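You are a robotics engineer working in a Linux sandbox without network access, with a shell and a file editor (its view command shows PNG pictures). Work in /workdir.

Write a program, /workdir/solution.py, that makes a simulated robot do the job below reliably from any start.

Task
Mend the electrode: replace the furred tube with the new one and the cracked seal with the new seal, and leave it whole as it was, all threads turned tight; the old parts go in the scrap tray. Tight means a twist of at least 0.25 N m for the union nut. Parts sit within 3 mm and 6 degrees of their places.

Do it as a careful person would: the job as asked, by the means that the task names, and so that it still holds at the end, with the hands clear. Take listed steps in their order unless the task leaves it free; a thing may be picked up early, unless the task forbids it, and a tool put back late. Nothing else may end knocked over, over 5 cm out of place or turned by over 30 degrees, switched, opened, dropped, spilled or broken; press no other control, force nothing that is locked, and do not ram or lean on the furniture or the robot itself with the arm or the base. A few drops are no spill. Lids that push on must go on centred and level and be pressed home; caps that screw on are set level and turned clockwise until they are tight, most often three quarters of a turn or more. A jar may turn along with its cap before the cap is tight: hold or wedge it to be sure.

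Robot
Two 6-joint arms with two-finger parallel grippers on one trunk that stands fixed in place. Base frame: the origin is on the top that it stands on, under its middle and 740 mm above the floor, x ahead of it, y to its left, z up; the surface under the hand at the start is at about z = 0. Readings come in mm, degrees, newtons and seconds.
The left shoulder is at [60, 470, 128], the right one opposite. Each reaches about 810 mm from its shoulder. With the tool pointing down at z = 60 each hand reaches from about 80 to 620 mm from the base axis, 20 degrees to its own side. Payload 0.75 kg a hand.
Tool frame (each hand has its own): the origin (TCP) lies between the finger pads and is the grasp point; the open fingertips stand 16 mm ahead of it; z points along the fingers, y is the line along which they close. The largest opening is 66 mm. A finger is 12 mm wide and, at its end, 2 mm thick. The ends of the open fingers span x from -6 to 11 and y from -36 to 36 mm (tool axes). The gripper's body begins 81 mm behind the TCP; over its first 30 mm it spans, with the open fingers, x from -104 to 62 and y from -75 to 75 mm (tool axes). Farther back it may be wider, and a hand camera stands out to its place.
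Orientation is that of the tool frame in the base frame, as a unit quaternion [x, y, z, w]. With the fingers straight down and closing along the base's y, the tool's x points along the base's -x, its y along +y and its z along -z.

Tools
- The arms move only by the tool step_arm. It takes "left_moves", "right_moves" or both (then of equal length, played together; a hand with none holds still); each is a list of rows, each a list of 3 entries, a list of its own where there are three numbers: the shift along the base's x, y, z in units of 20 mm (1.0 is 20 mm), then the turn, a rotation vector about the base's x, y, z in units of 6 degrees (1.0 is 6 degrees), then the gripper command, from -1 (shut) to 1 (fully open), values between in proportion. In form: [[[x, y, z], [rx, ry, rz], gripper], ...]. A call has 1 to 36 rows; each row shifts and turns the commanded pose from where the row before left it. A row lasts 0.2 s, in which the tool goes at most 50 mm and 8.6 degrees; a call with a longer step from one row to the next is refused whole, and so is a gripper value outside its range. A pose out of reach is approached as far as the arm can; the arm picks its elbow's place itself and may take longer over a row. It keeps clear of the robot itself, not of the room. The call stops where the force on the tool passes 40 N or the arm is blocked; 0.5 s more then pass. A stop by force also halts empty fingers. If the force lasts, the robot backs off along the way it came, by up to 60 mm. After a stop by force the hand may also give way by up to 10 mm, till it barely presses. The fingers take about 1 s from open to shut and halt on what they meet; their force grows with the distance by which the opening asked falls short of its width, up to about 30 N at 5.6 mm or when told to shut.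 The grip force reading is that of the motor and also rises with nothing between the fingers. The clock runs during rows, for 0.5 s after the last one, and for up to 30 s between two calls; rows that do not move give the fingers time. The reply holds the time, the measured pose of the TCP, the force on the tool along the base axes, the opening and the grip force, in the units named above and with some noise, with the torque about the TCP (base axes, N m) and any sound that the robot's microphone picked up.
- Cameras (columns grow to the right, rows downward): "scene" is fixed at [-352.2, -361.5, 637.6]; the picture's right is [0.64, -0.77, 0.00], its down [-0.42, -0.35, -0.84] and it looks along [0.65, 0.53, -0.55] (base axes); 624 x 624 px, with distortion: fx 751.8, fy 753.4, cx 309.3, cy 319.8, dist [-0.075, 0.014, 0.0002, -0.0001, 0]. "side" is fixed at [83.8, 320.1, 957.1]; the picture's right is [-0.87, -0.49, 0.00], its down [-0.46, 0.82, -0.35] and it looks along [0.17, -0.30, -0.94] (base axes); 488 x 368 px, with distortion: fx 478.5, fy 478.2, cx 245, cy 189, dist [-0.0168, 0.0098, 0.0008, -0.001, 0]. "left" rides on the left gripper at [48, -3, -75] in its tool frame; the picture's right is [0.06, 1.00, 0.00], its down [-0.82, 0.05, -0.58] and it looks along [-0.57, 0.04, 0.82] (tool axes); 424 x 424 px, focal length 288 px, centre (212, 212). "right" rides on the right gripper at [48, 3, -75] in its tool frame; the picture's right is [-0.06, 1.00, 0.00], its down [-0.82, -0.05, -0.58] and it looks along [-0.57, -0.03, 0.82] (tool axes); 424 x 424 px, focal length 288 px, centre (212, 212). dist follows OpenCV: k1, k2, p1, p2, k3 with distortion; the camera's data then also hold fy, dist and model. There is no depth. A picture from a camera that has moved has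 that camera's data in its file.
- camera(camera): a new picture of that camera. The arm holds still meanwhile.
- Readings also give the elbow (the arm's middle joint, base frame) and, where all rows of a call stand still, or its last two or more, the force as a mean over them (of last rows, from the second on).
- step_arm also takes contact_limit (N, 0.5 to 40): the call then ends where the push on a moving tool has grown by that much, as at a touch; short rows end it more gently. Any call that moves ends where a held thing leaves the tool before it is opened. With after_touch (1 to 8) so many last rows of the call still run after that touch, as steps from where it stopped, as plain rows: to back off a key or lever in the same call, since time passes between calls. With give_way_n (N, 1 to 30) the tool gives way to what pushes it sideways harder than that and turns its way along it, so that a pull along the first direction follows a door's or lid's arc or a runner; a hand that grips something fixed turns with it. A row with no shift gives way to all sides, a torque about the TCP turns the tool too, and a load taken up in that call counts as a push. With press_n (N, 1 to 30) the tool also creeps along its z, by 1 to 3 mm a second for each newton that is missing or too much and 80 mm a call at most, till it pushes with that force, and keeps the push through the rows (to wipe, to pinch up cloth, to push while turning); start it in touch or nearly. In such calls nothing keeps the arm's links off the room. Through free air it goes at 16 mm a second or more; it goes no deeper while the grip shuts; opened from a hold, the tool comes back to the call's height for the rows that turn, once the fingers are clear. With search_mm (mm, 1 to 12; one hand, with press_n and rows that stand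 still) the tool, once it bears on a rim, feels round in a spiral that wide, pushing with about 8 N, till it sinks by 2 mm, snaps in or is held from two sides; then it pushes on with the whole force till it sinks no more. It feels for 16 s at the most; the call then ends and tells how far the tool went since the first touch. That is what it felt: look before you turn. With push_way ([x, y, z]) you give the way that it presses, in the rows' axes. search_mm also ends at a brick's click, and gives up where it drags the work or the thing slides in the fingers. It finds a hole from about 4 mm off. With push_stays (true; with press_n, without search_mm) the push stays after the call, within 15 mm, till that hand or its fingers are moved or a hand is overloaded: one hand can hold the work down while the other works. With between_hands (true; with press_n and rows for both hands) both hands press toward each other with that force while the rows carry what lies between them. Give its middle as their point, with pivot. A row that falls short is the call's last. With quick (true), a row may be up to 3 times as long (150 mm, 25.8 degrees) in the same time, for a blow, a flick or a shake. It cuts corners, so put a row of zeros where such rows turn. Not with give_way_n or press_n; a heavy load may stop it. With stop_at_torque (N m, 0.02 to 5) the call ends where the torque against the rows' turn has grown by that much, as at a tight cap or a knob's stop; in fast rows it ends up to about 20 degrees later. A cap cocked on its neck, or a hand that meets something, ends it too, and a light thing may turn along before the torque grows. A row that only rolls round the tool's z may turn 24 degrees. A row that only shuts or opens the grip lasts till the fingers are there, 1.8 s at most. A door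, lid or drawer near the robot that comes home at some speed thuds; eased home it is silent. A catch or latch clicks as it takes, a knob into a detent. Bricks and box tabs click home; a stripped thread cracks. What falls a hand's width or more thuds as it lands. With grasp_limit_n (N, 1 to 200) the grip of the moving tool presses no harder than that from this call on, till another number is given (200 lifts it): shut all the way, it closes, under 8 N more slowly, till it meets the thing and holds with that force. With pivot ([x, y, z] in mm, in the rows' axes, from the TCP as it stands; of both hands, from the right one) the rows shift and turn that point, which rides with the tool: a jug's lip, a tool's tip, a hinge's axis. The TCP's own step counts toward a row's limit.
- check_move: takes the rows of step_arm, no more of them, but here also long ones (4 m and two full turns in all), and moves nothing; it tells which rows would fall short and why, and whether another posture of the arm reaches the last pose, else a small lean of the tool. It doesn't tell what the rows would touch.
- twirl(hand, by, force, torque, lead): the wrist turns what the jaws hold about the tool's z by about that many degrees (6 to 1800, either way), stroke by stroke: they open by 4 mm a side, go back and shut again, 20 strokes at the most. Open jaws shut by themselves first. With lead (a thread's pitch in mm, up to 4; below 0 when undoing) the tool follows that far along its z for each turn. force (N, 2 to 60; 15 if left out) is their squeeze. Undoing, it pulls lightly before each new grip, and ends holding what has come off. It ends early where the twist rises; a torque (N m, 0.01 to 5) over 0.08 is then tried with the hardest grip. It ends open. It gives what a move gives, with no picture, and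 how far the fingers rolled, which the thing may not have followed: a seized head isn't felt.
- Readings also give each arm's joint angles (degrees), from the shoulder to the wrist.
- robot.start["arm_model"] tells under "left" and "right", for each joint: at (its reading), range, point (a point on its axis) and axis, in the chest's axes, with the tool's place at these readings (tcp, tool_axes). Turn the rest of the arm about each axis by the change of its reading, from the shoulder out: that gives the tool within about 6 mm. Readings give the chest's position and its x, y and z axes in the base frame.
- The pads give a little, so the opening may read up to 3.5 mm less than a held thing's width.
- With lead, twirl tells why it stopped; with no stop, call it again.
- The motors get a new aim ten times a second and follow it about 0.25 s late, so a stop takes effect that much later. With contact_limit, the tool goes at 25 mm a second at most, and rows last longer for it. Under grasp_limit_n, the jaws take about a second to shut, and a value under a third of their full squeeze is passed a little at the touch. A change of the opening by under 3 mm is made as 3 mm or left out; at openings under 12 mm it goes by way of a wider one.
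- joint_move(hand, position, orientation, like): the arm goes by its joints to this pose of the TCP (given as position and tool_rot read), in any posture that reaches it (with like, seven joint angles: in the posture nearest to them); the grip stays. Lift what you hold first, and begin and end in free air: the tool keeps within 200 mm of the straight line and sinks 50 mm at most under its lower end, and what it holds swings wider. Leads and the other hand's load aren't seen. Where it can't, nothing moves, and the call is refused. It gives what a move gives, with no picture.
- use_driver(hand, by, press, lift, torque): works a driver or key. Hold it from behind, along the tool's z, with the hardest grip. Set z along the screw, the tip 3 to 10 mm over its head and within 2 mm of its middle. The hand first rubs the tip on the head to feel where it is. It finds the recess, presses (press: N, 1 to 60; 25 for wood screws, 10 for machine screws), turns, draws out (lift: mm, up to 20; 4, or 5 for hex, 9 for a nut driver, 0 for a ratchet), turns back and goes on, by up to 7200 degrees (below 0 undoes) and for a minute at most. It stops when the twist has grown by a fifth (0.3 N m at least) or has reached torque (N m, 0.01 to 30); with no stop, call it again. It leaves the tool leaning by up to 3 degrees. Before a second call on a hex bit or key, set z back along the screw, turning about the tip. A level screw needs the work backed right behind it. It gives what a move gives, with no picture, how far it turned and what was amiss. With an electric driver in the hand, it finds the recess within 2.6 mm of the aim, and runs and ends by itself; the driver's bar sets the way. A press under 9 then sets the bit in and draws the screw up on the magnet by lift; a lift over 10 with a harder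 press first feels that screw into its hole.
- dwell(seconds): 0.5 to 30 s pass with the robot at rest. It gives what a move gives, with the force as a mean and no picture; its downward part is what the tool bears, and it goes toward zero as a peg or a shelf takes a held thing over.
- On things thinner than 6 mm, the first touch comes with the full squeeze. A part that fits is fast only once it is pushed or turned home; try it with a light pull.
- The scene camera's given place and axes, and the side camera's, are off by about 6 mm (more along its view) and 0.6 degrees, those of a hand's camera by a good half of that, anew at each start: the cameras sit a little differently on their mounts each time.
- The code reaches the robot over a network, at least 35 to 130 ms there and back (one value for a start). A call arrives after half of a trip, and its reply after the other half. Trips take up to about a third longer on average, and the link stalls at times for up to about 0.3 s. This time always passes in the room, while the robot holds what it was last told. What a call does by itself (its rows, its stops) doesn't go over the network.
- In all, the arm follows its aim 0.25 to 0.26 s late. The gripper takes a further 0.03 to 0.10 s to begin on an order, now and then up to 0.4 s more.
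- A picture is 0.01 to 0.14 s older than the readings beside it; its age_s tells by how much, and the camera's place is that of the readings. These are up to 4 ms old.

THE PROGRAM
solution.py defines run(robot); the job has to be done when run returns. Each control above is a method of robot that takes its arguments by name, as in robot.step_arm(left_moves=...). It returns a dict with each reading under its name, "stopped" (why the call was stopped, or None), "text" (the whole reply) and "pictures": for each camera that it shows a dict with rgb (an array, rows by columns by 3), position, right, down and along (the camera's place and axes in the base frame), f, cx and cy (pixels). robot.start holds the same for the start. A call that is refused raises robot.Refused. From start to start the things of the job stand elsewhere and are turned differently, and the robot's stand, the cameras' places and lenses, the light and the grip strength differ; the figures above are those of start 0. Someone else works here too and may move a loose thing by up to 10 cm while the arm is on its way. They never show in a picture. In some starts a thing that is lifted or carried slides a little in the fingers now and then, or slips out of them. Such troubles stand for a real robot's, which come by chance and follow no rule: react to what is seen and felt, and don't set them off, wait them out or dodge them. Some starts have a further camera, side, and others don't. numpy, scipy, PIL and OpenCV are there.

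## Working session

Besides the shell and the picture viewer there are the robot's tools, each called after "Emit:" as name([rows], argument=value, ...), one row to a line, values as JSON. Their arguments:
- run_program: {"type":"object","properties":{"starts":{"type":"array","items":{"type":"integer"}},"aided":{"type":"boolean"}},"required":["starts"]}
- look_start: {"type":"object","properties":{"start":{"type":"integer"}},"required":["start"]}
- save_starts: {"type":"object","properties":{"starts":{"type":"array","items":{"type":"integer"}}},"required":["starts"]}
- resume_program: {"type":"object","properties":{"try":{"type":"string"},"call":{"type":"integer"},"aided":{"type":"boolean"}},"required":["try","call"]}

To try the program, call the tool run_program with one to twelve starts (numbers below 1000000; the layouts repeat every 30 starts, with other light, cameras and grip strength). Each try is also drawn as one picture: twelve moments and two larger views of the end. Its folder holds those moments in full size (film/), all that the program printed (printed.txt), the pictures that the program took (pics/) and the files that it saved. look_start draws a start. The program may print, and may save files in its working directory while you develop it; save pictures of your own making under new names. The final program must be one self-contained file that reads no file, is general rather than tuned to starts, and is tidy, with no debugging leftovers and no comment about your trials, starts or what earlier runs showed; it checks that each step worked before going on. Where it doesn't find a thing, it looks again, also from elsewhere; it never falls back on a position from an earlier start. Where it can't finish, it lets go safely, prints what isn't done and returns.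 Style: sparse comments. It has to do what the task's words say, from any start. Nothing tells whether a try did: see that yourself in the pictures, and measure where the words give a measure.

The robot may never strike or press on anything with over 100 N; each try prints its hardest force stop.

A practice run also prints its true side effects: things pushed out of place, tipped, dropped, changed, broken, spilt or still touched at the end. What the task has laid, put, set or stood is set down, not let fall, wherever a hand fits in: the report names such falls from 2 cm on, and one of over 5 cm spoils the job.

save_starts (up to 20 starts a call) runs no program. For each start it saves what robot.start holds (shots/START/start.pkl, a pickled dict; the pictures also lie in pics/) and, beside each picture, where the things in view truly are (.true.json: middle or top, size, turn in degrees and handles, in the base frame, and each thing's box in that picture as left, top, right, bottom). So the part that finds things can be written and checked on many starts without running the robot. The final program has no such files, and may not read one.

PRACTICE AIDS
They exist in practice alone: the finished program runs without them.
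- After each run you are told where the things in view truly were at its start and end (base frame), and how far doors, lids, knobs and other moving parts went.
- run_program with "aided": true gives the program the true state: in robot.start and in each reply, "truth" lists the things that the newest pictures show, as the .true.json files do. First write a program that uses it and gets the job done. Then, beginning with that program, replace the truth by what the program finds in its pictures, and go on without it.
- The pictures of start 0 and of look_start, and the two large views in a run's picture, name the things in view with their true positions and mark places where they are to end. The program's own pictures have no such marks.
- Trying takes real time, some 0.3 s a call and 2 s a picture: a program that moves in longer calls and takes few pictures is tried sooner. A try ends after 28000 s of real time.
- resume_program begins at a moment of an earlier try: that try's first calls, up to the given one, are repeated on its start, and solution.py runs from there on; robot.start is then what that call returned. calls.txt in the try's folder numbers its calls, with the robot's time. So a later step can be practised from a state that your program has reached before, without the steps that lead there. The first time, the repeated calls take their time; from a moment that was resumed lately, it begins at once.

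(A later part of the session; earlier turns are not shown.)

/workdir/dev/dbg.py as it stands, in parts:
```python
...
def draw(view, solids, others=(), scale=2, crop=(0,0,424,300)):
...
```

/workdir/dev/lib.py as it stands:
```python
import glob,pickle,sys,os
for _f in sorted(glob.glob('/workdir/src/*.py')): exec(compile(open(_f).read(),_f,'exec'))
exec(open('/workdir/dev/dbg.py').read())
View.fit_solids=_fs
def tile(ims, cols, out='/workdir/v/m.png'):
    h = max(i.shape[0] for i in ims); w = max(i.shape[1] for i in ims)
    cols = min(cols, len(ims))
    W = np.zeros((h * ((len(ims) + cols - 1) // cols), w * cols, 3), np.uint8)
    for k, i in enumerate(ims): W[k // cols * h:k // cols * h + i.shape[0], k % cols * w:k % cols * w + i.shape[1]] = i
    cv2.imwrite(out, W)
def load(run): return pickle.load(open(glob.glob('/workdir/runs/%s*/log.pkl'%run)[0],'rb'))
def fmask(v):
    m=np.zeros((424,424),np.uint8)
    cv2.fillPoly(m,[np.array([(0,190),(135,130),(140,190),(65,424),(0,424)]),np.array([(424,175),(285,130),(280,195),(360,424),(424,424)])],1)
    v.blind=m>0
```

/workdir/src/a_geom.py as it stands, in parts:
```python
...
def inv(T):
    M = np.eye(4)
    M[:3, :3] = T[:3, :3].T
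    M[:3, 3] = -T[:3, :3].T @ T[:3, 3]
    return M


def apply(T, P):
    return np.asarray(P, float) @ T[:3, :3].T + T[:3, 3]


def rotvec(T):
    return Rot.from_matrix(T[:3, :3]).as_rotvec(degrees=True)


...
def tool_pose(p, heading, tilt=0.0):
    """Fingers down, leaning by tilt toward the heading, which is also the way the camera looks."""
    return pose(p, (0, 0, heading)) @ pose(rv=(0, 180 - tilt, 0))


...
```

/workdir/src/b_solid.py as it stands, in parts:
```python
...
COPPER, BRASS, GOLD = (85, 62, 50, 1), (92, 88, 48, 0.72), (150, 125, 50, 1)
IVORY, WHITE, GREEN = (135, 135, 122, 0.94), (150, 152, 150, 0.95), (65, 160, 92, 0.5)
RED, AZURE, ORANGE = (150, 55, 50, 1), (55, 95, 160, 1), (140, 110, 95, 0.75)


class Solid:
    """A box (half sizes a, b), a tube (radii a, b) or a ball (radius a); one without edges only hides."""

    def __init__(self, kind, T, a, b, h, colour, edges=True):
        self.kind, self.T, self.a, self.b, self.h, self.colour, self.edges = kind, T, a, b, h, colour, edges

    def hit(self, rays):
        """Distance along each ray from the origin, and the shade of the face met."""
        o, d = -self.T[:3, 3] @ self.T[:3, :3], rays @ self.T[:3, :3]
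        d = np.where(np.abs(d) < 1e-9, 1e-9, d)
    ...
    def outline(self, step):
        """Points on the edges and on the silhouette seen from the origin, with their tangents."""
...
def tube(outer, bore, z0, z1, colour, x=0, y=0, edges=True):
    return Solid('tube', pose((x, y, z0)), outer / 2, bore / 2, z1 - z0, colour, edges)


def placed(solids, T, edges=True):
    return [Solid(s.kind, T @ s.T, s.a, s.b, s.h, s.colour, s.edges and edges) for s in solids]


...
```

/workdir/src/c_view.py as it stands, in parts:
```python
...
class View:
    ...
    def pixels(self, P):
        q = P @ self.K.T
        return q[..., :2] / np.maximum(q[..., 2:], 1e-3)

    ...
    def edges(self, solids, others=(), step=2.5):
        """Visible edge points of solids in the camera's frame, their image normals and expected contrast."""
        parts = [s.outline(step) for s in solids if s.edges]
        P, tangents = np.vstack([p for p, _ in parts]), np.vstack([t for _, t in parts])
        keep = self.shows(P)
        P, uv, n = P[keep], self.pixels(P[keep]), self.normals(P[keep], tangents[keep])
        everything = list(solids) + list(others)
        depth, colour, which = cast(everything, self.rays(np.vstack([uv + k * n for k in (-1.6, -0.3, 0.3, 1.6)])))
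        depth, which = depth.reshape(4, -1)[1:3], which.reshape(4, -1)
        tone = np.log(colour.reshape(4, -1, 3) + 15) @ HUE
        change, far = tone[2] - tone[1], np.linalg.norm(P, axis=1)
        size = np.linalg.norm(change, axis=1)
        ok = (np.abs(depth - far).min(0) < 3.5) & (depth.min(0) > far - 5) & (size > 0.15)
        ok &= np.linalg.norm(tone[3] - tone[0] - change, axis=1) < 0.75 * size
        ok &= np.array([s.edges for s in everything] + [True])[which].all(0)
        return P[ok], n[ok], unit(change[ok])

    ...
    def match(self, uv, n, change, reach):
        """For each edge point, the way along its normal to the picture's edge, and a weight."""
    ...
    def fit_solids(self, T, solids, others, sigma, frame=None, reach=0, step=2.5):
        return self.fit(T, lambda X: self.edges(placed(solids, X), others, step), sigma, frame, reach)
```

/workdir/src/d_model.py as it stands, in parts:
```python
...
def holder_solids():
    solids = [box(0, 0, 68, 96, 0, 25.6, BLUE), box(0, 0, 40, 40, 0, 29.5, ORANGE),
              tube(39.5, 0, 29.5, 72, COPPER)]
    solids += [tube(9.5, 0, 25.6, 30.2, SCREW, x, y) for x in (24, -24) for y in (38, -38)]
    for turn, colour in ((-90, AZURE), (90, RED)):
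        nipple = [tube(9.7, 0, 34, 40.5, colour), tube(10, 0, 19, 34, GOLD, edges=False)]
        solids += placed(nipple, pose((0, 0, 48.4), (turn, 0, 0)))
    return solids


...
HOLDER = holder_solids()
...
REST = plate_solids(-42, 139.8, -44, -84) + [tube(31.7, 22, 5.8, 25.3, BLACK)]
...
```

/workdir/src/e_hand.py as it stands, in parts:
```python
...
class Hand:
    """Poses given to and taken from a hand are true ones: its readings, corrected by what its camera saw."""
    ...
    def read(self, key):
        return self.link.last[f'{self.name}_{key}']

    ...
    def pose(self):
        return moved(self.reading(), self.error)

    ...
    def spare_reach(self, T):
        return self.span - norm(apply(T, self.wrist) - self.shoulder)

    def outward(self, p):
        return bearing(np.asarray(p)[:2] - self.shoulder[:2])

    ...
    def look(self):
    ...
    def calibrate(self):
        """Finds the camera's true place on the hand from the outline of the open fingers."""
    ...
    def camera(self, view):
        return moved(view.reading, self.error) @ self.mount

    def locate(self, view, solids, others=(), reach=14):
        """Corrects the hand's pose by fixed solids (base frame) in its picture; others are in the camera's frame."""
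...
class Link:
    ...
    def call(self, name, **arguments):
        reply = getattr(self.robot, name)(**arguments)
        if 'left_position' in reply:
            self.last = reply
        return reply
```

View /workdir/v/m1.png

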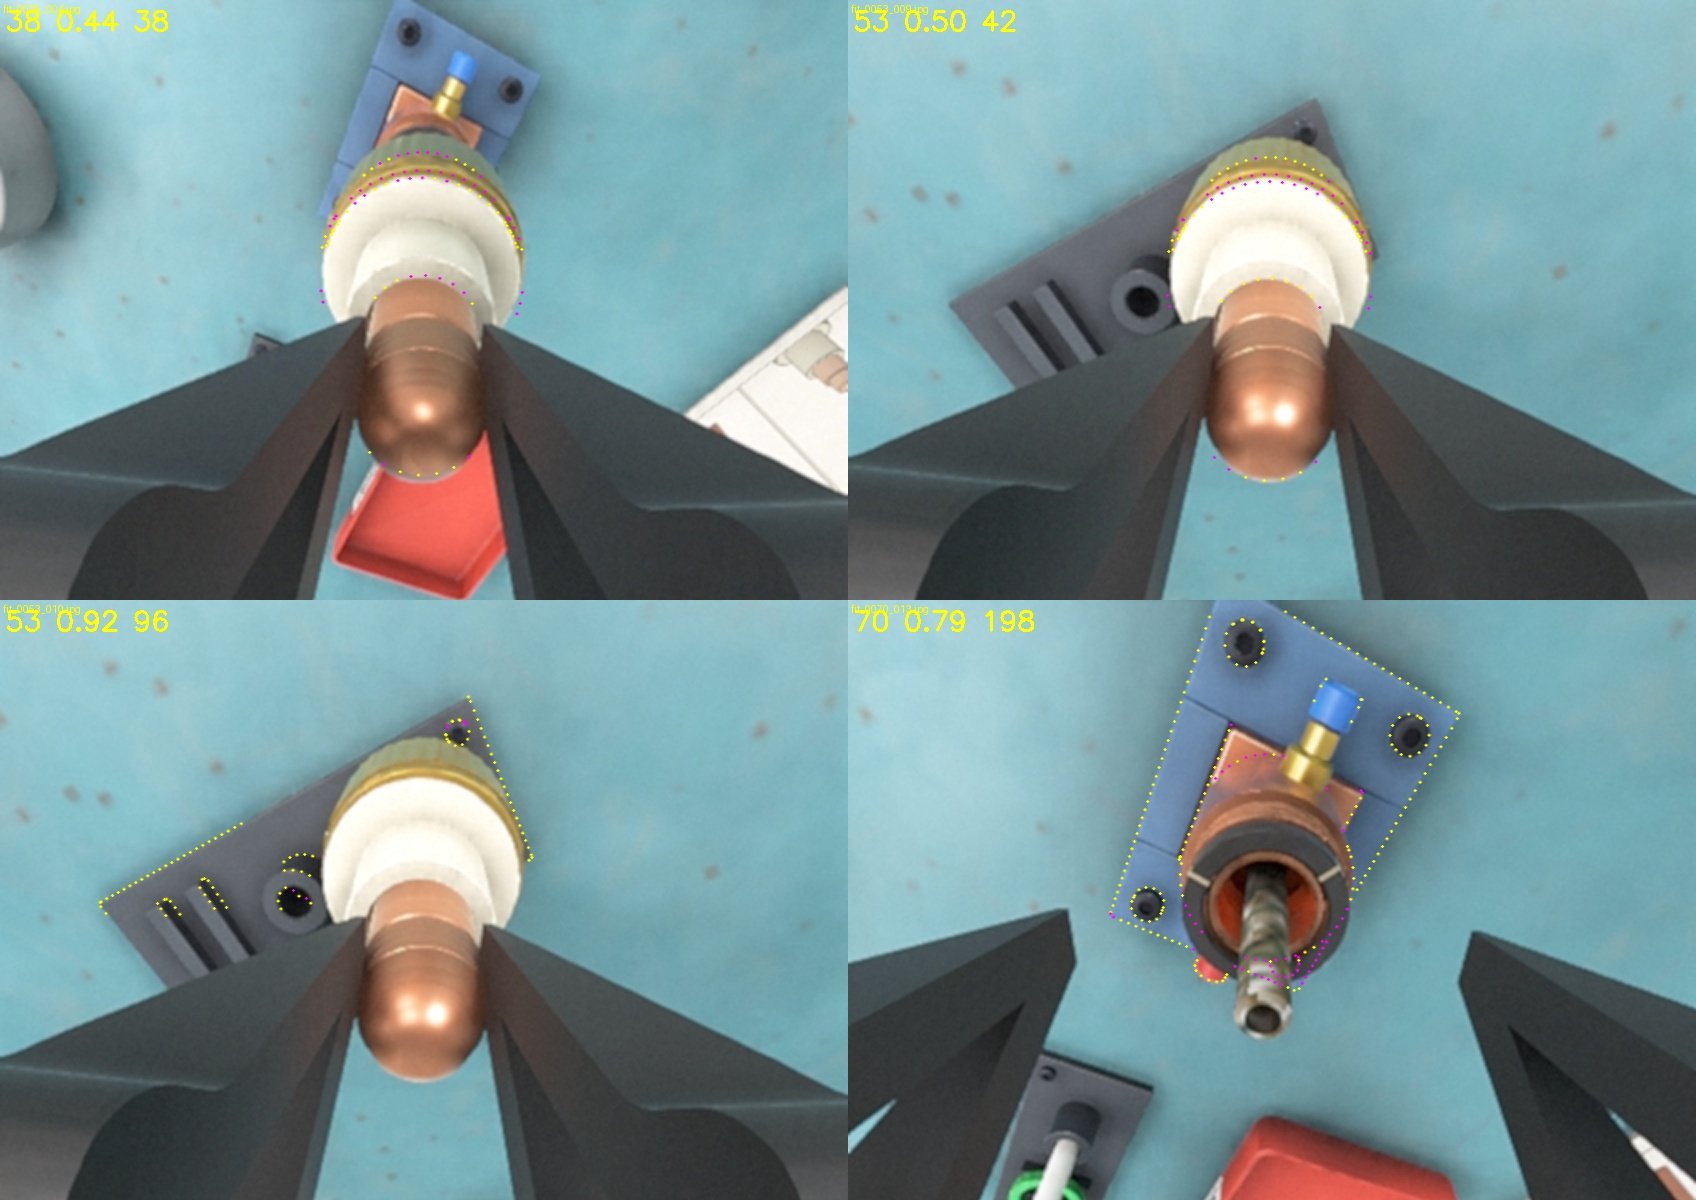

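View /workdir/v/m2.png

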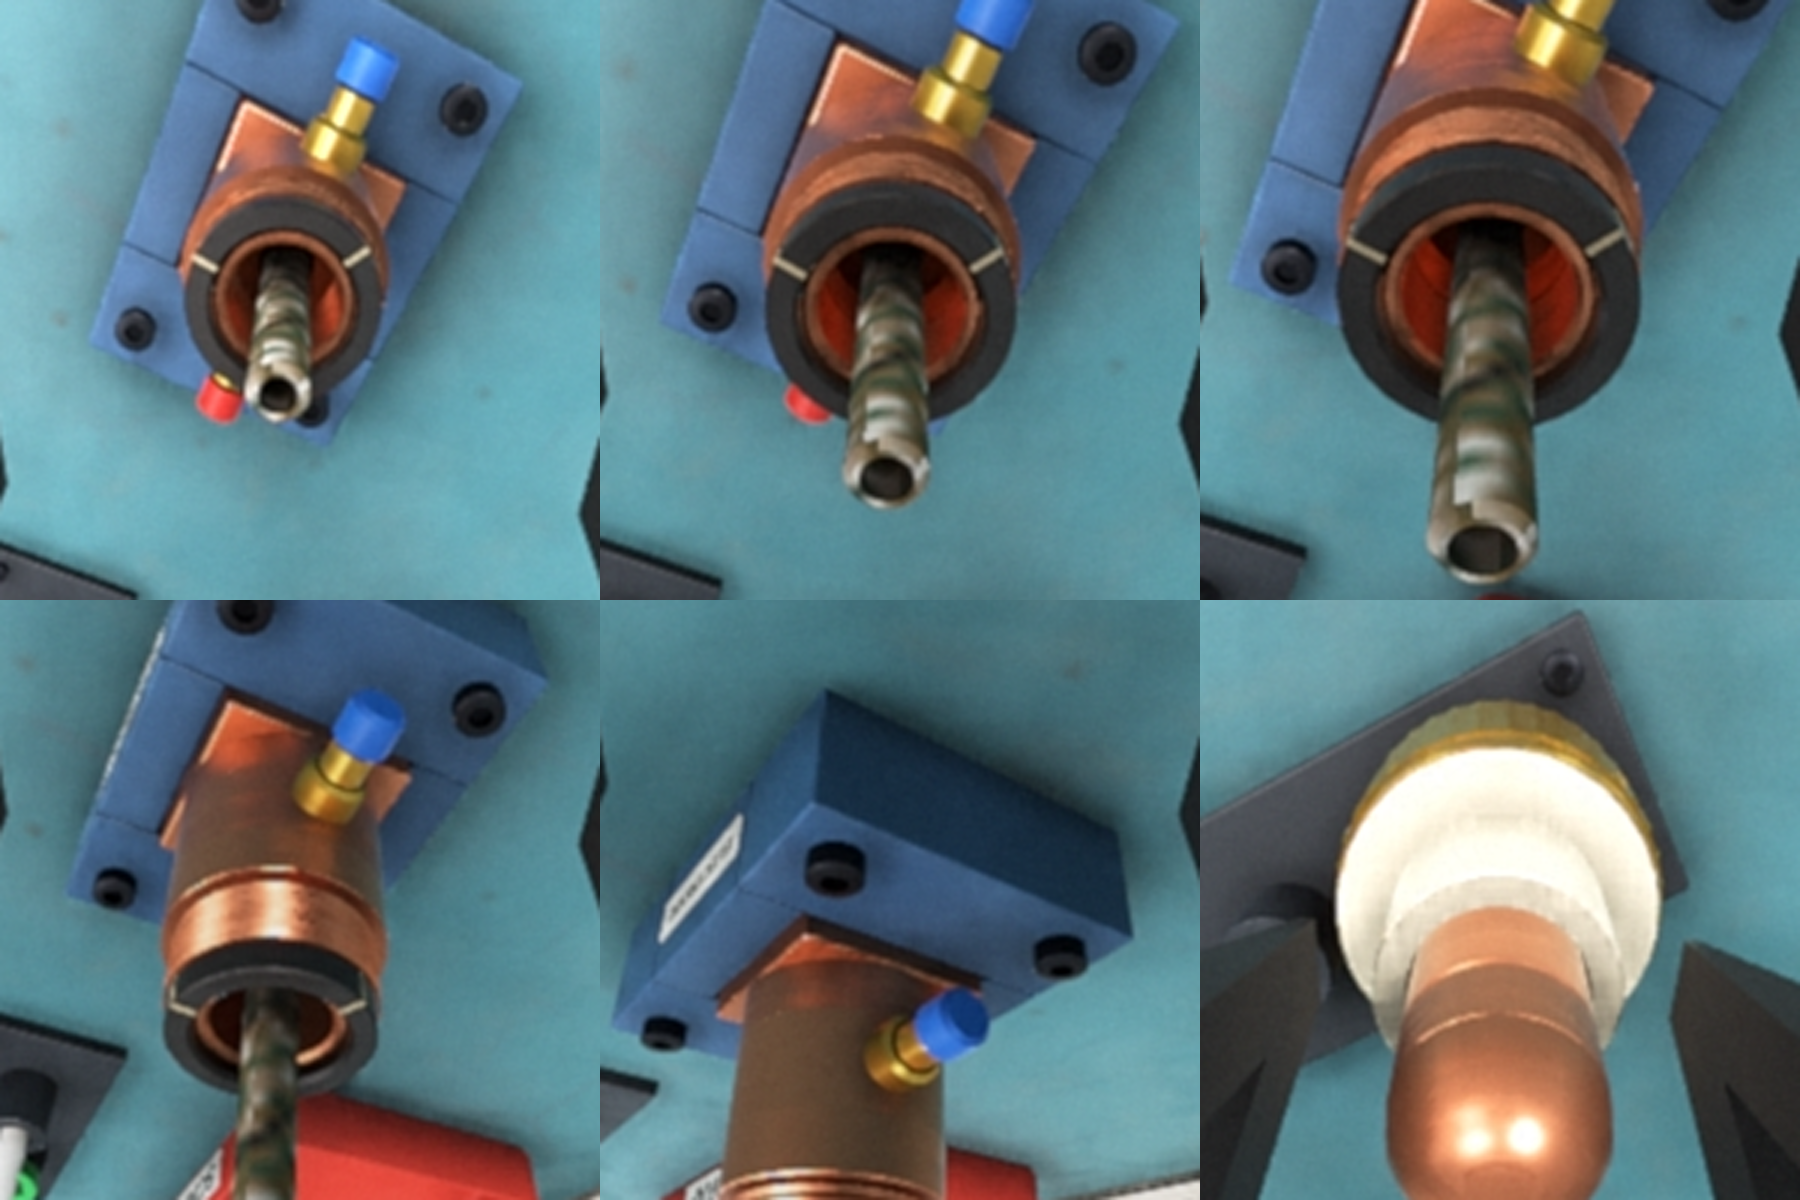

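```bash
cd /workdir; cat dev/ba.py | head -120; python - <<'E'
import cv2,numpy as np
P='runs/013_start0/pics/'
ims=[cv2.resize(cv2.imread(P+f)[y:y+200,132:292],None,fx=4,fy=4,interpolation=cv2.INTER_CUBIC) for f,y in (('049_left.png',55),('066_left.png',55),('042_left.png',55))]
cv2.imwrite('v/m2.png',np.hstack(ims))
E
```

```text
from vis0 import *
def allpts(S,T,step):
    return np.vstack([s.at(T).outline(np.zeros(3),step)[0] for s in S if s.edges])
def bundle(views,Ts,models,P,free,reaches=(5,4,3,3,2,2),step=2.5,psig=3.0):
    """views: list of View; Ts: model->camera; models: fn(p)->solids per view."""
    P=dict(P); n=len(free)
    for r in reaches:
        H=np.eye(n+6*len(views))*1e-3; H[:n,:n]=np.eye(n)/psig**2; g=np.zeros(len(H)); E=[]
        for i,(v,T,m) in enumerate(zip(views,Ts,models)):
            S=m(P); X,uv,nn,ch,idx=v.edges([s.at(T) for s in S],step,True)
            if len(X)<10: continue
            e,w=v.match(uv,nn,ch,r); W=w/(1+(e/(0.2*r))**2)
            G=np.c_[nn*v.K[0,0],-((uv-v.K[:2,2])*nn).sum(1)]/X[:,2:]
            A=allpts(S,T,step); Jp=np.zeros((len(X),n))
            for k,name in enumerate(free):
                Q=dict(P); Q[name]+=1e-5; B=allpts(m(Q),T,step)
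                if B.shape==A.shape: Jp[:,k]=((B-A)[idx]*G).sum(1)/1e-5
            J=np.c_[Jp,G,np.radians(np.cross(X,G))]; ii=np.r_[np.arange(n),n+6*i+np.arange(6)]
            H[np.ix_(ii,ii)]+=J.T@(J*W[:,None]); g[ii]+=J.T@(W*e); E.append(np.abs(e[w>0.3]))
        x=np.linalg.solve(H,g)
        for k,name in enumerate(free): P[name]+=x[k]
        Ts=[pose(x[n+6*i:n+6*i+3],x[n+6*i+3:n+6*i+6])@T for i,T in enumerate(Ts)]
    sd=np.sqrt(np.diag(np.linalg.inv(H)))[:n]*0.4
    print('median err',np.median(np.concatenate(E)).round(3),' '.join('%s=%.2f(%.2f)'%(k,P[k],s) for k,s in zip(free,sd)))
    return P,Ts
```

View /workdir/v/m2.png

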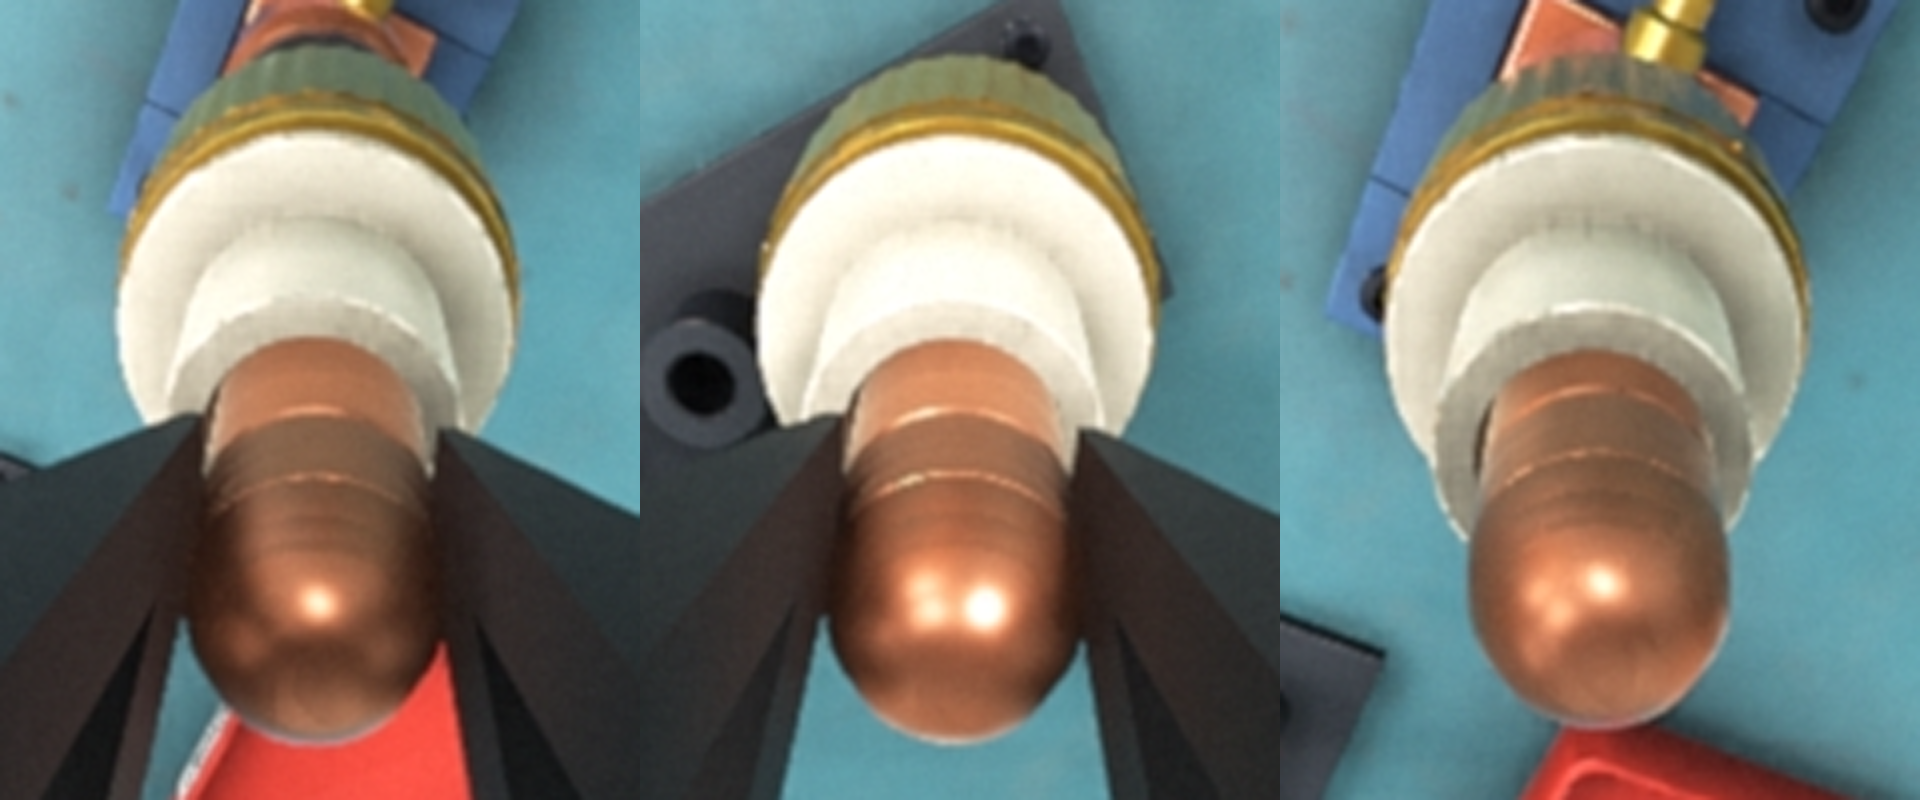

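```bash
cd /workdir; python - <<'E'
p='src/b_solid.py'; s=open(p).read()
s=s.replace('''RED, AZURE, ORANGE = (150, 55, 50, 1), (55, 95, 160, 1), (140, 110, 95, 0.75)
''','''RED, AZURE, ORANGE = (150, 55, 50, 1), (55, 95, 160, 1), (140, 110, 95, 0.75)
UNKNOWN = (0, 0, 0, 0)
''')
s=s.replace('''a ball (radius a); one without edges only hides."""''','''a ball (radius a); edges tells whether to look for its outline."""''')
s=s.replace('''def placed(solids, T, edges=True):
    return [Solid(s.kind, T @ s.T, s.a, s.b, s.h, s.colour, s.edges and edges) for s in solids]
''','''def placed(solids, T):
    return [Solid(s.kind, T @ s.T, s.a, s.b, s.h, s.colour, s.edges) for s in solids]


def hiding(solids, T, margin=1.0):
    return [Solid(s.kind, T @ s.T, s.a + margin, s.b + margin if s.kind == 'box' else 0, s.h, UNKNOWN, False)
            for s in solids]
''')
open(p,'w').write(s)
p='src/c_view.py'; s=open(p).read()
s=s.replace("ok &= np.array([s.edges for s in everything] + [True])[which].all(0)","ok &= np.array([s.colour != UNKNOWN for s in everything] + [True])[which].all(0)")
open(p,'w').write(s)
p='src/d_model.py'; s=open(p).read()
s=s.replace("tube(10, 0, 19, 34, GOLD, edges=False)","tube(10, 0, 19, 34, UNKNOWN, edges=False)")
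open(p,'w').write(s)
E
cat > dev/ba2.py <<'E'
from lib import *
def allpts(S,T,step):
    return np.vstack([s.outline(step)[0] for s in placed(S,T) if s.edges])
def bundle(views,Ts,models,P,free,reaches=(5,4,3,3,2,2),step=2.0,psig=3.0,tsig=None):
    P=dict(P); n=len(free); Ts=list(Ts)
    for r in reaches:
        H=np.eye(n+6*len(views))*(1e-3 if tsig is None else tsig**-2); H[:n,:n]=np.eye(n)/psig**2; g=np.zeros(len(H)); E=[]
        for i,(v,T,m) in enumerate(zip(views,Ts,models)):
            S=m(P); X,nn,ch=v.edges(placed(S,T),(),step)
            if len(X)<10: continue
            uv=v.pixels(X); e,w=v.match(uv,nn,ch,r); W=w/(1+(e/(0.2*r))**2)
            G=np.c_[nn*v.K[0,0],-((uv-v.K[:2,2])*nn).sum(1)]/X[:,2:]
            A=allpts(S,T,step); Jp=np.zeros((len(X),n)); idx=np.abs(X[:,None]-A[None]).sum(2).argmin(1)
            for k,name in enumerate(free):
                Q=dict(P); Q[name]+=1e-5; B=allpts(m(Q),T,step)
                if B.shape==A.shape: Jp[:,k]=((B-A)[idx]*G).sum(1)/1e-5
            J=np.c_[Jp,G,np.radians(np.cross(X,G))]; ii=np.r_[np.arange(n),n+6*i+np.arange(6)]
            H[np.ix_(ii,ii)]+=J.T@(J*W[:,None]); g[ii]+=J.T@(W*e); E.append(np.abs(e[w>0.3]))
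        x=np.linalg.solve(H,g)
        for k,name in enumerate(free): P[name]+=x[k]
        Ts=[pose(x[n+6*i:n+6*i+3],x[n+6*i+3:n+6*i+6])@T for i,T in enumerate(Ts)]
    sd=np.sqrt(np.diag(np.linalg.inv(H)))[:n]*0.4
    print('median err',np.median(np.concatenate(E)).round(3),' '.join('%s=%.2f(%.2f)'%(k,P[k],s) for k,s in zip(free,sd)))
    return P,Ts
class Replay:
    """Rebuilds hand views from a log: views[i] for each hand camera call i."""
    def __init__(s,run,name='left'):
        s.log=load(run); me=s
        class RB: start=me.log[0][2]
        s.link=Link(RB); s.hand=Hand(s.link,name); s.name=name
        s.idx=[i for i,(n,kw,r) in enumerate(s.log) if n=='camera' and kw['camera']==name]
        s.at(s.idx[0]); s.hand.calibrate()
    def at(s,i):
        s.link.last=[r for n,kw,r in s.log[:i] if 'left_position' in r][-1]
        s.link.call=lambda *a,**k: s.log[i][2]
    def view(s,i):
        s.at(i); return s.hand.look()
    def truth(s,i,name):
        return [t for t in s.log[i][2].get('truth',[]) if name in t['name'] and 'centre' in t][0]
E
cat > dev/a7.py <<'E'
from ba2 import *
np.set_printoptions(precision=2,suppress=True,linewidth=200)
H=pose((210,100,0))
def head(P,dz):
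    return [tube(46.5,0,8+dz,36+dz,UNKNOWN,edges=False),tube(46.5,0,36+dz,41+dz,GOLD,edges=False),tube(P['fd'],0,P['f0']+dz,P['f1']+dz,IVORY),tube(P['gd'],P['gb'],45.3+dz,P['g1']+dz,IVORY),
      tube(20,0,0,92,COPPER,edges=False),Solid('ball',pose((0,0,P['bz'])),P['br'],0,0,COPPER)]
P=dict(fd=44.3,f0=42,f1=45.3,gd=29.3,gb=21,g1=70,bz=97,br=10)
views=[];Ts=[];ms=[]
for run,items in (('013_start0',((4,0),(6,0),(32,7))),('012_start0',((4,0),(6,0),(32,7),(35,7))),('011_start0',((9,0),(12,0),(14,0),(50,7)))):
    R=Replay(run); R.hand.error=np.array([-4,-5.5,1.8,-2.2,-.6,-.9])
    for i,dz in items:
        v=R.view(i); m=(lambda dz:lambda P:HOLDER+placed(head(P,dz),pose((0,0,66))))(dz)
        T,s,c=v.fit_solids(inv(R.hand.camera(v))@H,m(P),(),(6,6,6,2,2,2),reach=14); print(run,i,s,c)
        views.append(v);Ts.append(T);ms.append(m)
P,Ts=bundle(views,Ts,ms,P,['fd','f0','gb','g1','bz','br'])
tile([draw(v,placed(m(P),T),scale=3,crop=(112,0,312,300)) for v,T,m in list(zip(views,Ts,ms))[:7]],7)
E
cd dev; python a7.py
```

```text
013_start0 4 0.9504950495049505 192
013_start0 6 0.868421052631579 198
013_start0 32 0.875 203
012_start0 4 0.9543147208121827 188
012_start0 6 0.8558951965065502 196
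012_start0 32 0.8533333333333334 192
012_start0 35 0.8669950738916257 176
011_start0 9 0.9478260869565217 218
011_start0 12 0.8565217391304348 197
011_start0 14 0.8243243243243243 183
011_start0 50 0.902127659574468 212
median err 0.208 fd=44.19(0.03) f0=42.10(0.11) gb=21.45(0.05) g1=69.49(0.06) bz=97.07(0.08) br=9.67(0.03)
```

View /workdir/v/m.png

```text
read_image /workdir/v/m.png failed: ret.returncode=1, ret.stderr=b'convert: the picture is 4200x900 pixels; each side may be at most 4096\n'
```

```bash
cd /workdir/dev; cat > a8.py <<'E'
from ba2 import *
np.set_printoptions(precision=2,suppress=True,linewidth=200)
HEAD=[tube(47,0,8,36,UNKNOWN,edges=False),tube(46.5,0,36,41,GOLD,edges=False),tube(44.2,0,42.1,45.3,IVORY),tube(29.3,21.4,45.3,69.5,IVORY),
      tube(20,0,0,92,COPPER,edges=False),Solid('ball',pose((0,0,97)),9.7,0,0,COPPER)]
ims=[]
for run,items in (('012_start0',(38,41,44,47,50,52,54)),('013_start0',(38,47,51,53,59))):
    R=Replay(run); R.hand.error=np.array([-4,-5.5,1.8,-2.2,-.6,-.9]); h=R.hand
    G=inv(tool_pose((0,0,99),0))
    for i in items:
        v=R.view(i); C=inv(h.mount)
        T,s,c=v.fit_solids(C@G,HEAD,(),(3,1,3,1.5,5,0.01),frame=C,step=1.5); G=h.mount@T
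        tr=np.array(R.truth(i,'shank')['centre'])
        site=(HOLDER,pose((210,100,0))) if tr[1]<200 else (REST,pose((300,332,0)))
        ok=h.locate(v,placed(*site),hiding(HEAD,T),reach=30)
        Wd=h.pose()@G
        print(run,i,'%.2f'%s,c,G[:3,3],rotvec(pose(rv=(0,180,0))@G),ok,'bottom',Wd[:3,3],'mid',apply(Wd,(0,0,47)),tr,'tip',apply(Wd,(0,0,95.5)),R.truth(i,'tip')['centre'])
        ims.append(draw(v,placed(HEAD,T),scale=2,crop=(112,30,312,280)))
tile(ims,4)
E
python a8.py
```

```text
012_start0 38 0.98 87 [ 0.15 -0.28 98.18] [-0.06 -0.43 -0.  ] True bottom [210.07  98.66  72.86] mid [210.04  98.46 119.86] [211.  99. 120.] tip [210.02  98.25 168.36] [211.0, 99.0, 169.0]
012_start0 41 0.90 80 [ 0.67 -0.19 98.28] [ 0.06 -0.01 -0.  ] True bottom [209.69  98.61  83.56] mid [209.8   98.05 130.55] [211.  99. 131.] tip [209.92  97.48 179.05] [211.0, 98.0, 179.0]
012_start0 44 0.92 82 [ 0.58 -0.18 98.43] [ 0.03 -0.08 -0.  ] True bottom [209.18  99.89  95.51] mid [209.48  99.   142.51] [210. 100. 143.] tip [209.79  98.08 191.  ] [211.0, 99.0, 192.0]
012_start0 47 0.90 80 [ 0.52 -0.14 98.64] [ 0.07 -0.09 -0.  ] True bottom [208.38  99.47 114.68] mid [208.57  98.37 161.67] [210. 100. 163.] tip [208.77  97.22 210.15] [210.0, 99.0, 211.0]
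012_start0 50 0.90 80 [ 0.41 -0.12 98.41] [ 0.06 -0.28 -0.  ] True bottom [210.11  97.13 148.57] mid [209.99  96.63 195.57] [211.  98. 196.] tip [209.86  96.12 244.06] [211.0, 98.0, 245.0]
012_start0 52 0.97 85 [ 0.86 -0.2  97.82] [ 0.04  0.11 -0.  ] True bottom [305.87 337.3  147.88] mid [305.27 335.88 194.85] [306. 337. 195.] tip [304.65 334.42 243.33] [306.0, 335.0, 243.0]
012_start0 54 0.95 84 [ 0.88 -0.17 97.68] [ 0.07  0.1  -0.  ] True bottom [303.02 336.9   48.46] mid [302.89 335.63  95.44] [303. 336.  95.] tip [302.75 334.32 143.92] [303.0, 335.0, 144.0]
013_start0 38 0.93 80 [-0.11  0.01 99.23] [ 0.18  0.49 -0.  ] True bottom [210.11  98.52 142.3 ] mid [210.29  97.2  189.28] [211.  98. 190.] tip [210.49  95.84 237.76] [211.0, 97.0, 238.0]
013_start0 47 0.96 81 [ 0.22 -0.06 98.36] [ 0.13  0.7  -0.  ] True bottom [300.7  338.13  54.72] mid [303.38 335.24 101.55] [304. 336. 101.] tip [306.15 332.27 149.88] [306.0, 332.0, 150.0]
013_start0 51 0.95 82 [ 0.64  0.07 98.34] [0.27 1.   0.  ] True bottom [296.98 333.53  25.81] mid [301.15 331.27  72.57] [301. 332.  72.] tip [305.45 328.94 120.82] [305.0, 329.0, 121.0]
013_start0 53 0.98 83 [-0.84 -0.06 98.37] [ 0.14 -0.    0.  ] True bottom [297.27 333.4   25.52] mid [301.17 331.57  72.32] [301. 332.  72.] tip [305.19 329.69 120.62] [304.0, 330.0, 121.0]
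013_start0 59 0.06 5 [-5.18  2.67 98.55] [ 1.4  -2.17  0.01] True bottom [303.63 332.52  -2.02] mid [304.32 330.93  44.94] [305. 328.  57.] tip [305.02 329.29  93.41] [313.0, 324.0, 105.0]
```

View /workdir/v/m.png

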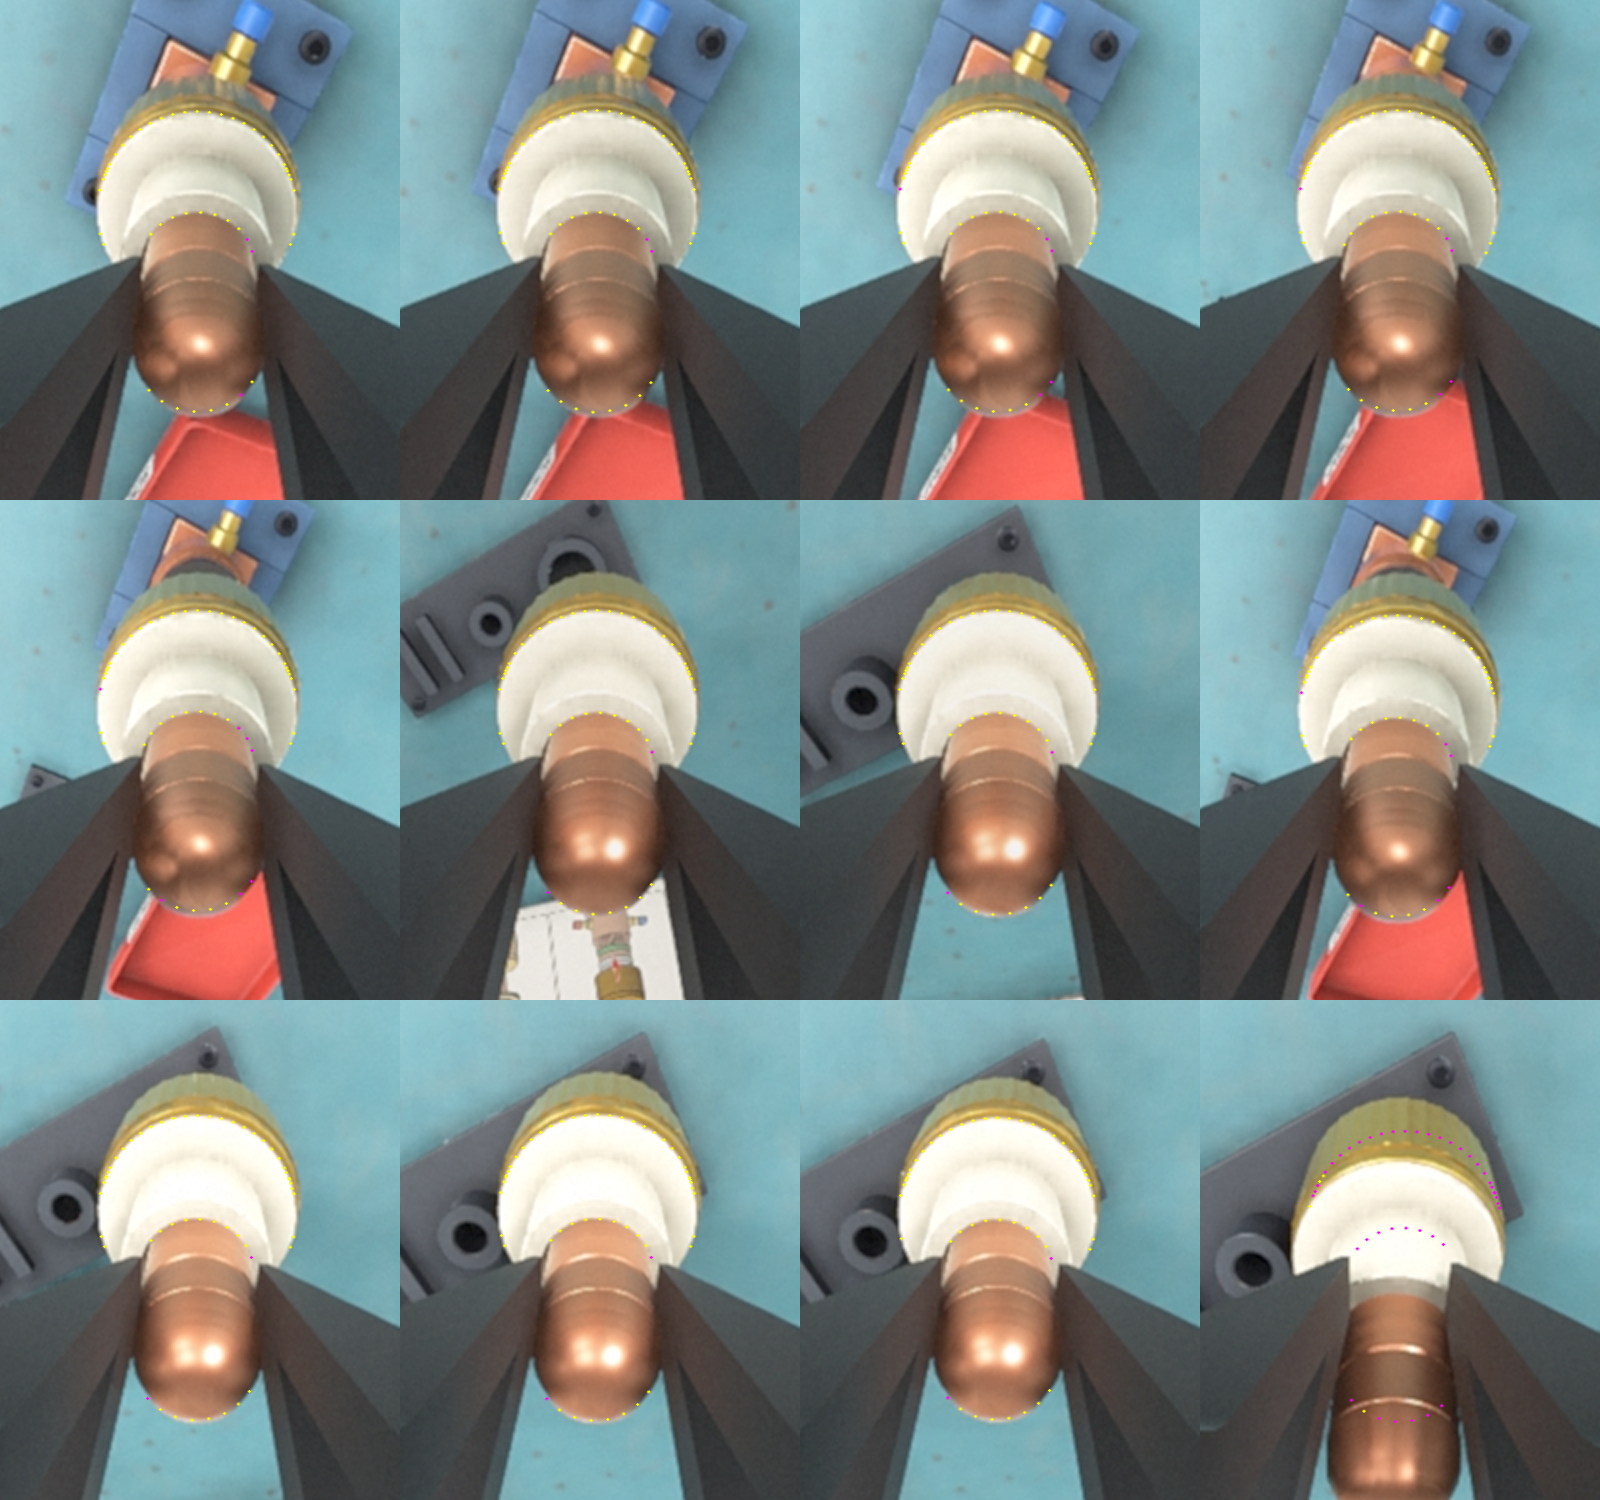

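```bash
cd /workdir/dev; cat > a9.py <<'E'
from lib import *
import json
np.set_printoptions(precision=0,suppress=True,linewidth=200)
def tr(s):
    out={}
    for f in glob.glob('/workdir/shots/%d/pics/*.true.json'%s):
        for t in json.load(open(f))['things']:
            if 'centre' in t: out[t['name']]=t
    return out
for s in range(30):
    st=pickle.load(open('/workdir/shots/%d/start.pkl'%s,'rb'))
    class RB: start=st
    l=Link(RB); L=Hand(l,'left'); R=Hand(l,'right'); t=tr(s)
    H=np.array(t['electrode holder']['centre'][:2]); Tr=np.array(t['scrap tray']['centre'][:2]); S=H+[-20,-162]; Se=np.array(t['new seal']['centre'][:2]); Re=H+[90,232]
    def tilt(h,*pts):
        for k in range(0,90,1):
            if all(h.spare_reach(tool_pose(p,h.outward(p),k))>18 for p in pts): return k
        return 99
    print(s,H,Tr-H,t['scrap tray']['yaw'],L.shoulder,'span %.0f'%L.span,'nut',tilt(L,(*H,110)),'head',tilt(L,(*H,238)),'| L/R tube',[tilt(h,(*H,170),(*S,110)) for h in (L,R)],'seal',[tilt(h,(*H,150),(*Se,30)) for h in (L,R)],'tray',[tilt(h,(*H,170),(*Tr,60)) for h in (L,R)], 'side' in st['pictures'])
print(st['arm_model']['left']['range'])
E
python a9.py
```

```text
0 [210. 100.] [ 110. -200.] -90.0 [ 60. 470. 128.] span 606 nut 0 head 0 | L/R tube [0, 15] seal [5, 13] tray [16, 15] TrueTraceback (most recent call last):
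  File "/workdir/dev/a9.py", line 14, in <module>
    H=np.array(t['electrode holder']['centre'][:2]); Tr=np.array(t['scrap tray']['centre'][:2]); S=H+[-20,-162]; Se=np.array(t['new seal']['centre'][:2]); Re=H+[90,232]
                                                                 ~^^^^^^^^^^^^^^
KeyError: 'scrap tray'
```

```bash
cd /workdir/dev; sed -i "s/out\[t\['name'\]\]=t/out[t['name']]=t\n            elif 'tray' in t['name']: out.setdefault(t['name'],dict(centre=t['top'],yaw=t['yaw']))/" a9.py; sed -i "s/    H=np.array(t\['electrode holder'\]/    t.setdefault('scrap tray',dict(centre=np.array(t['electrode holder']['centre'])+[110,-200,0],yaw='?')); t.setdefault('new seal',dict(centre=np.array(t['electrode holder']['centre'])+[-20,-212,0]))\n&/" a9.py; python a9.py
```

```text
0 [210. 100.] [ 110. -200.] -90.0 [ 60. 470. 128.] span 606 nut 0 head 0 | L/R tube [0, 15] seal [5, 13] tray [16, 15] True
1 [160. 150.] [ 110. -200.] -90.0 [ 60. 470. 128.] span 606 nut 0 head 0 | L/R tube [0, 25] seal [0, 23] tray [0, 25] True
2 [310. 150.] [ 110. -200.] -90.0 [ 60. 470. 128.] span 606 nut 0 head 0 | L/R tube [0, 36] seal [0, 34] tray [17, 36] True
3 [160.  50.] [ 110. -200.] -90.0 [ 60. 470. 128.] span 606 nut 0 head 0 | L/R tube [8, 0] seal [17, 0] tray [24, 0] True
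4 [210.  50.] [ 110. -200.] -90.0 [ 60. 470. 128.] span 606 nut 0 head 0 | L/R tube [11, 2] seal [19, 0] tray [29, 2] True
5 [260. 150.] [  91. -129.] -87.0 [ 60. 470. 128.] span 606 nut 0 head 0 | L/R tube [0, 32] seal [0, 30] tray [0, 32] True
6 [110. 100.] [ 110. -200.] -90.0 [ 60. 470. 128.] span 606 nut 0 head 0 | L/R tube [0, 11] seal [2, 8] tray [6, 11] True
7 [260.  50.] [ 110. -200.] -90.0 [ 60. 470. 128.] span 606 nut 0 head 0 | L/R tube [14, 7] seal [23, 4] tray [35, 7] True
8 [260. 100.] [  77. -170.] -83.0 [ 60. 470. 128.] span 606 nut 0 head 0 | L/R tube [1, 19] seal [9, 17] tray [10, 19] True
9 [260. 100.] [  80. -175.] -103.0 [ 60. 470. 128.] span 606 nut 0 head 0 | L/R tube [1, 19] seal [9, 17] tray [12, 19] True
10 [160. 150.] [ 110. -200.] -90.0 [ 60. 470. 128.] span 606 nut 0 head 0 | L/R tube [0, 25] seal [0, 23] tray [0, 25] True
11 [160.   0.] [ 110. -200.] -90.0 [ 60. 470. 128.] span 606 nut 0 head 0 | L/R tube [22, 0] seal [32, 0] tray [38, 0] True
12 [210.  50.] [ 110. -200.] -90.0 [ 60. 470. 128.] span 606 nut 0 head 0 | L/R tube [11, 2] seal [19, 0] tray [29, 2] True
13 [210.  50.] [ 110. -200.] -90.0 [ 60. 470. 128.] span 606 nut 0 head 0 | L/R tube [11, 2] seal [19, 0] tray [29, 2] True
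14 [260.   0.] [ 110. -200.] -90.0 [ 60. 470. 128.] span 606 nut 0 head 4 | L/R tube [28, 0] seal [37, 0] tray [51, 0] True
15 [260. 100.] [ 110. -200.] -90.0 [ 60. 470. 128.] span 606 nut 0 head 0 | L/R tube [1, 19] seal [9, 17] tray [22, 19] True
16 [260.  50.] [ 110. -200.] -90.0 [ 60. 470. 128.] span 606 nut 0 head 0 | L/R tube [14, 7] seal [23, 4] tray [35, 7] True
17 [310. 150.] [ 110. -200.] -90.0 [ 60. 470. 128.] span 606 nut 0 head 0 | L/R tube [0, 36] seal [1, 34] tray [17, 36] True
18 [260.   0.] [ 110. -200.] -90.0 [ 60. 470. 128.] span 606 nut 0 head 4 | L/R tube [28, 0] seal [38, 0] tray [51, 0] True
19 [210. 100.] [ 110. -200.] -90.0 [ 60. 470. 128.] span 606 nut 0 head 0 | L/R tube [0, 15] seal [6, 13] tray [16, 15] True
20 [160. 150.] [ 110. -200.] -90.0 [ 60. 470. 128.] span 606 nut 0 head 0 | L/R tube [0, 25] seal [0, 23] tray [0, 25] True
21 [210.  50.] [ 110. -200.] -90.0 [ 60. 470. 128.] span 606 nut 0 head 0 | L/R tube [11, 2] seal [19, 0] tray [29, 2] True
22 [260. 100.] [ 110. -200.] -90.0 [ 60. 470. 128.] span 606 nut 0 head 0 | L/R tube [1, 19] seal [9, 17] tray [22, 19] True
23 [160.  50.] [ 110. -200.] -90.0 [ 60. 470. 128.] span 606 nut 0 head 0 | L/R tube [8, 0] seal [17, 0] tray [24, 0] TrueTraceback (most recent call last):
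  File "/workdir/dev/a9.py", line 15, in <module>
    t.setdefault('scrap tray',dict(centre=np.array(t['electrode holder']['centre'])+[110,-200,0],yaw='?')); t.setdefault('new seal',dict(centre=np.array(t['electrode holder']['centre'])+[-20,-212,0]))
                                                   ~^^^^^^^^^^^^^^^^^^^^
KeyError: 'electrode holder'
```

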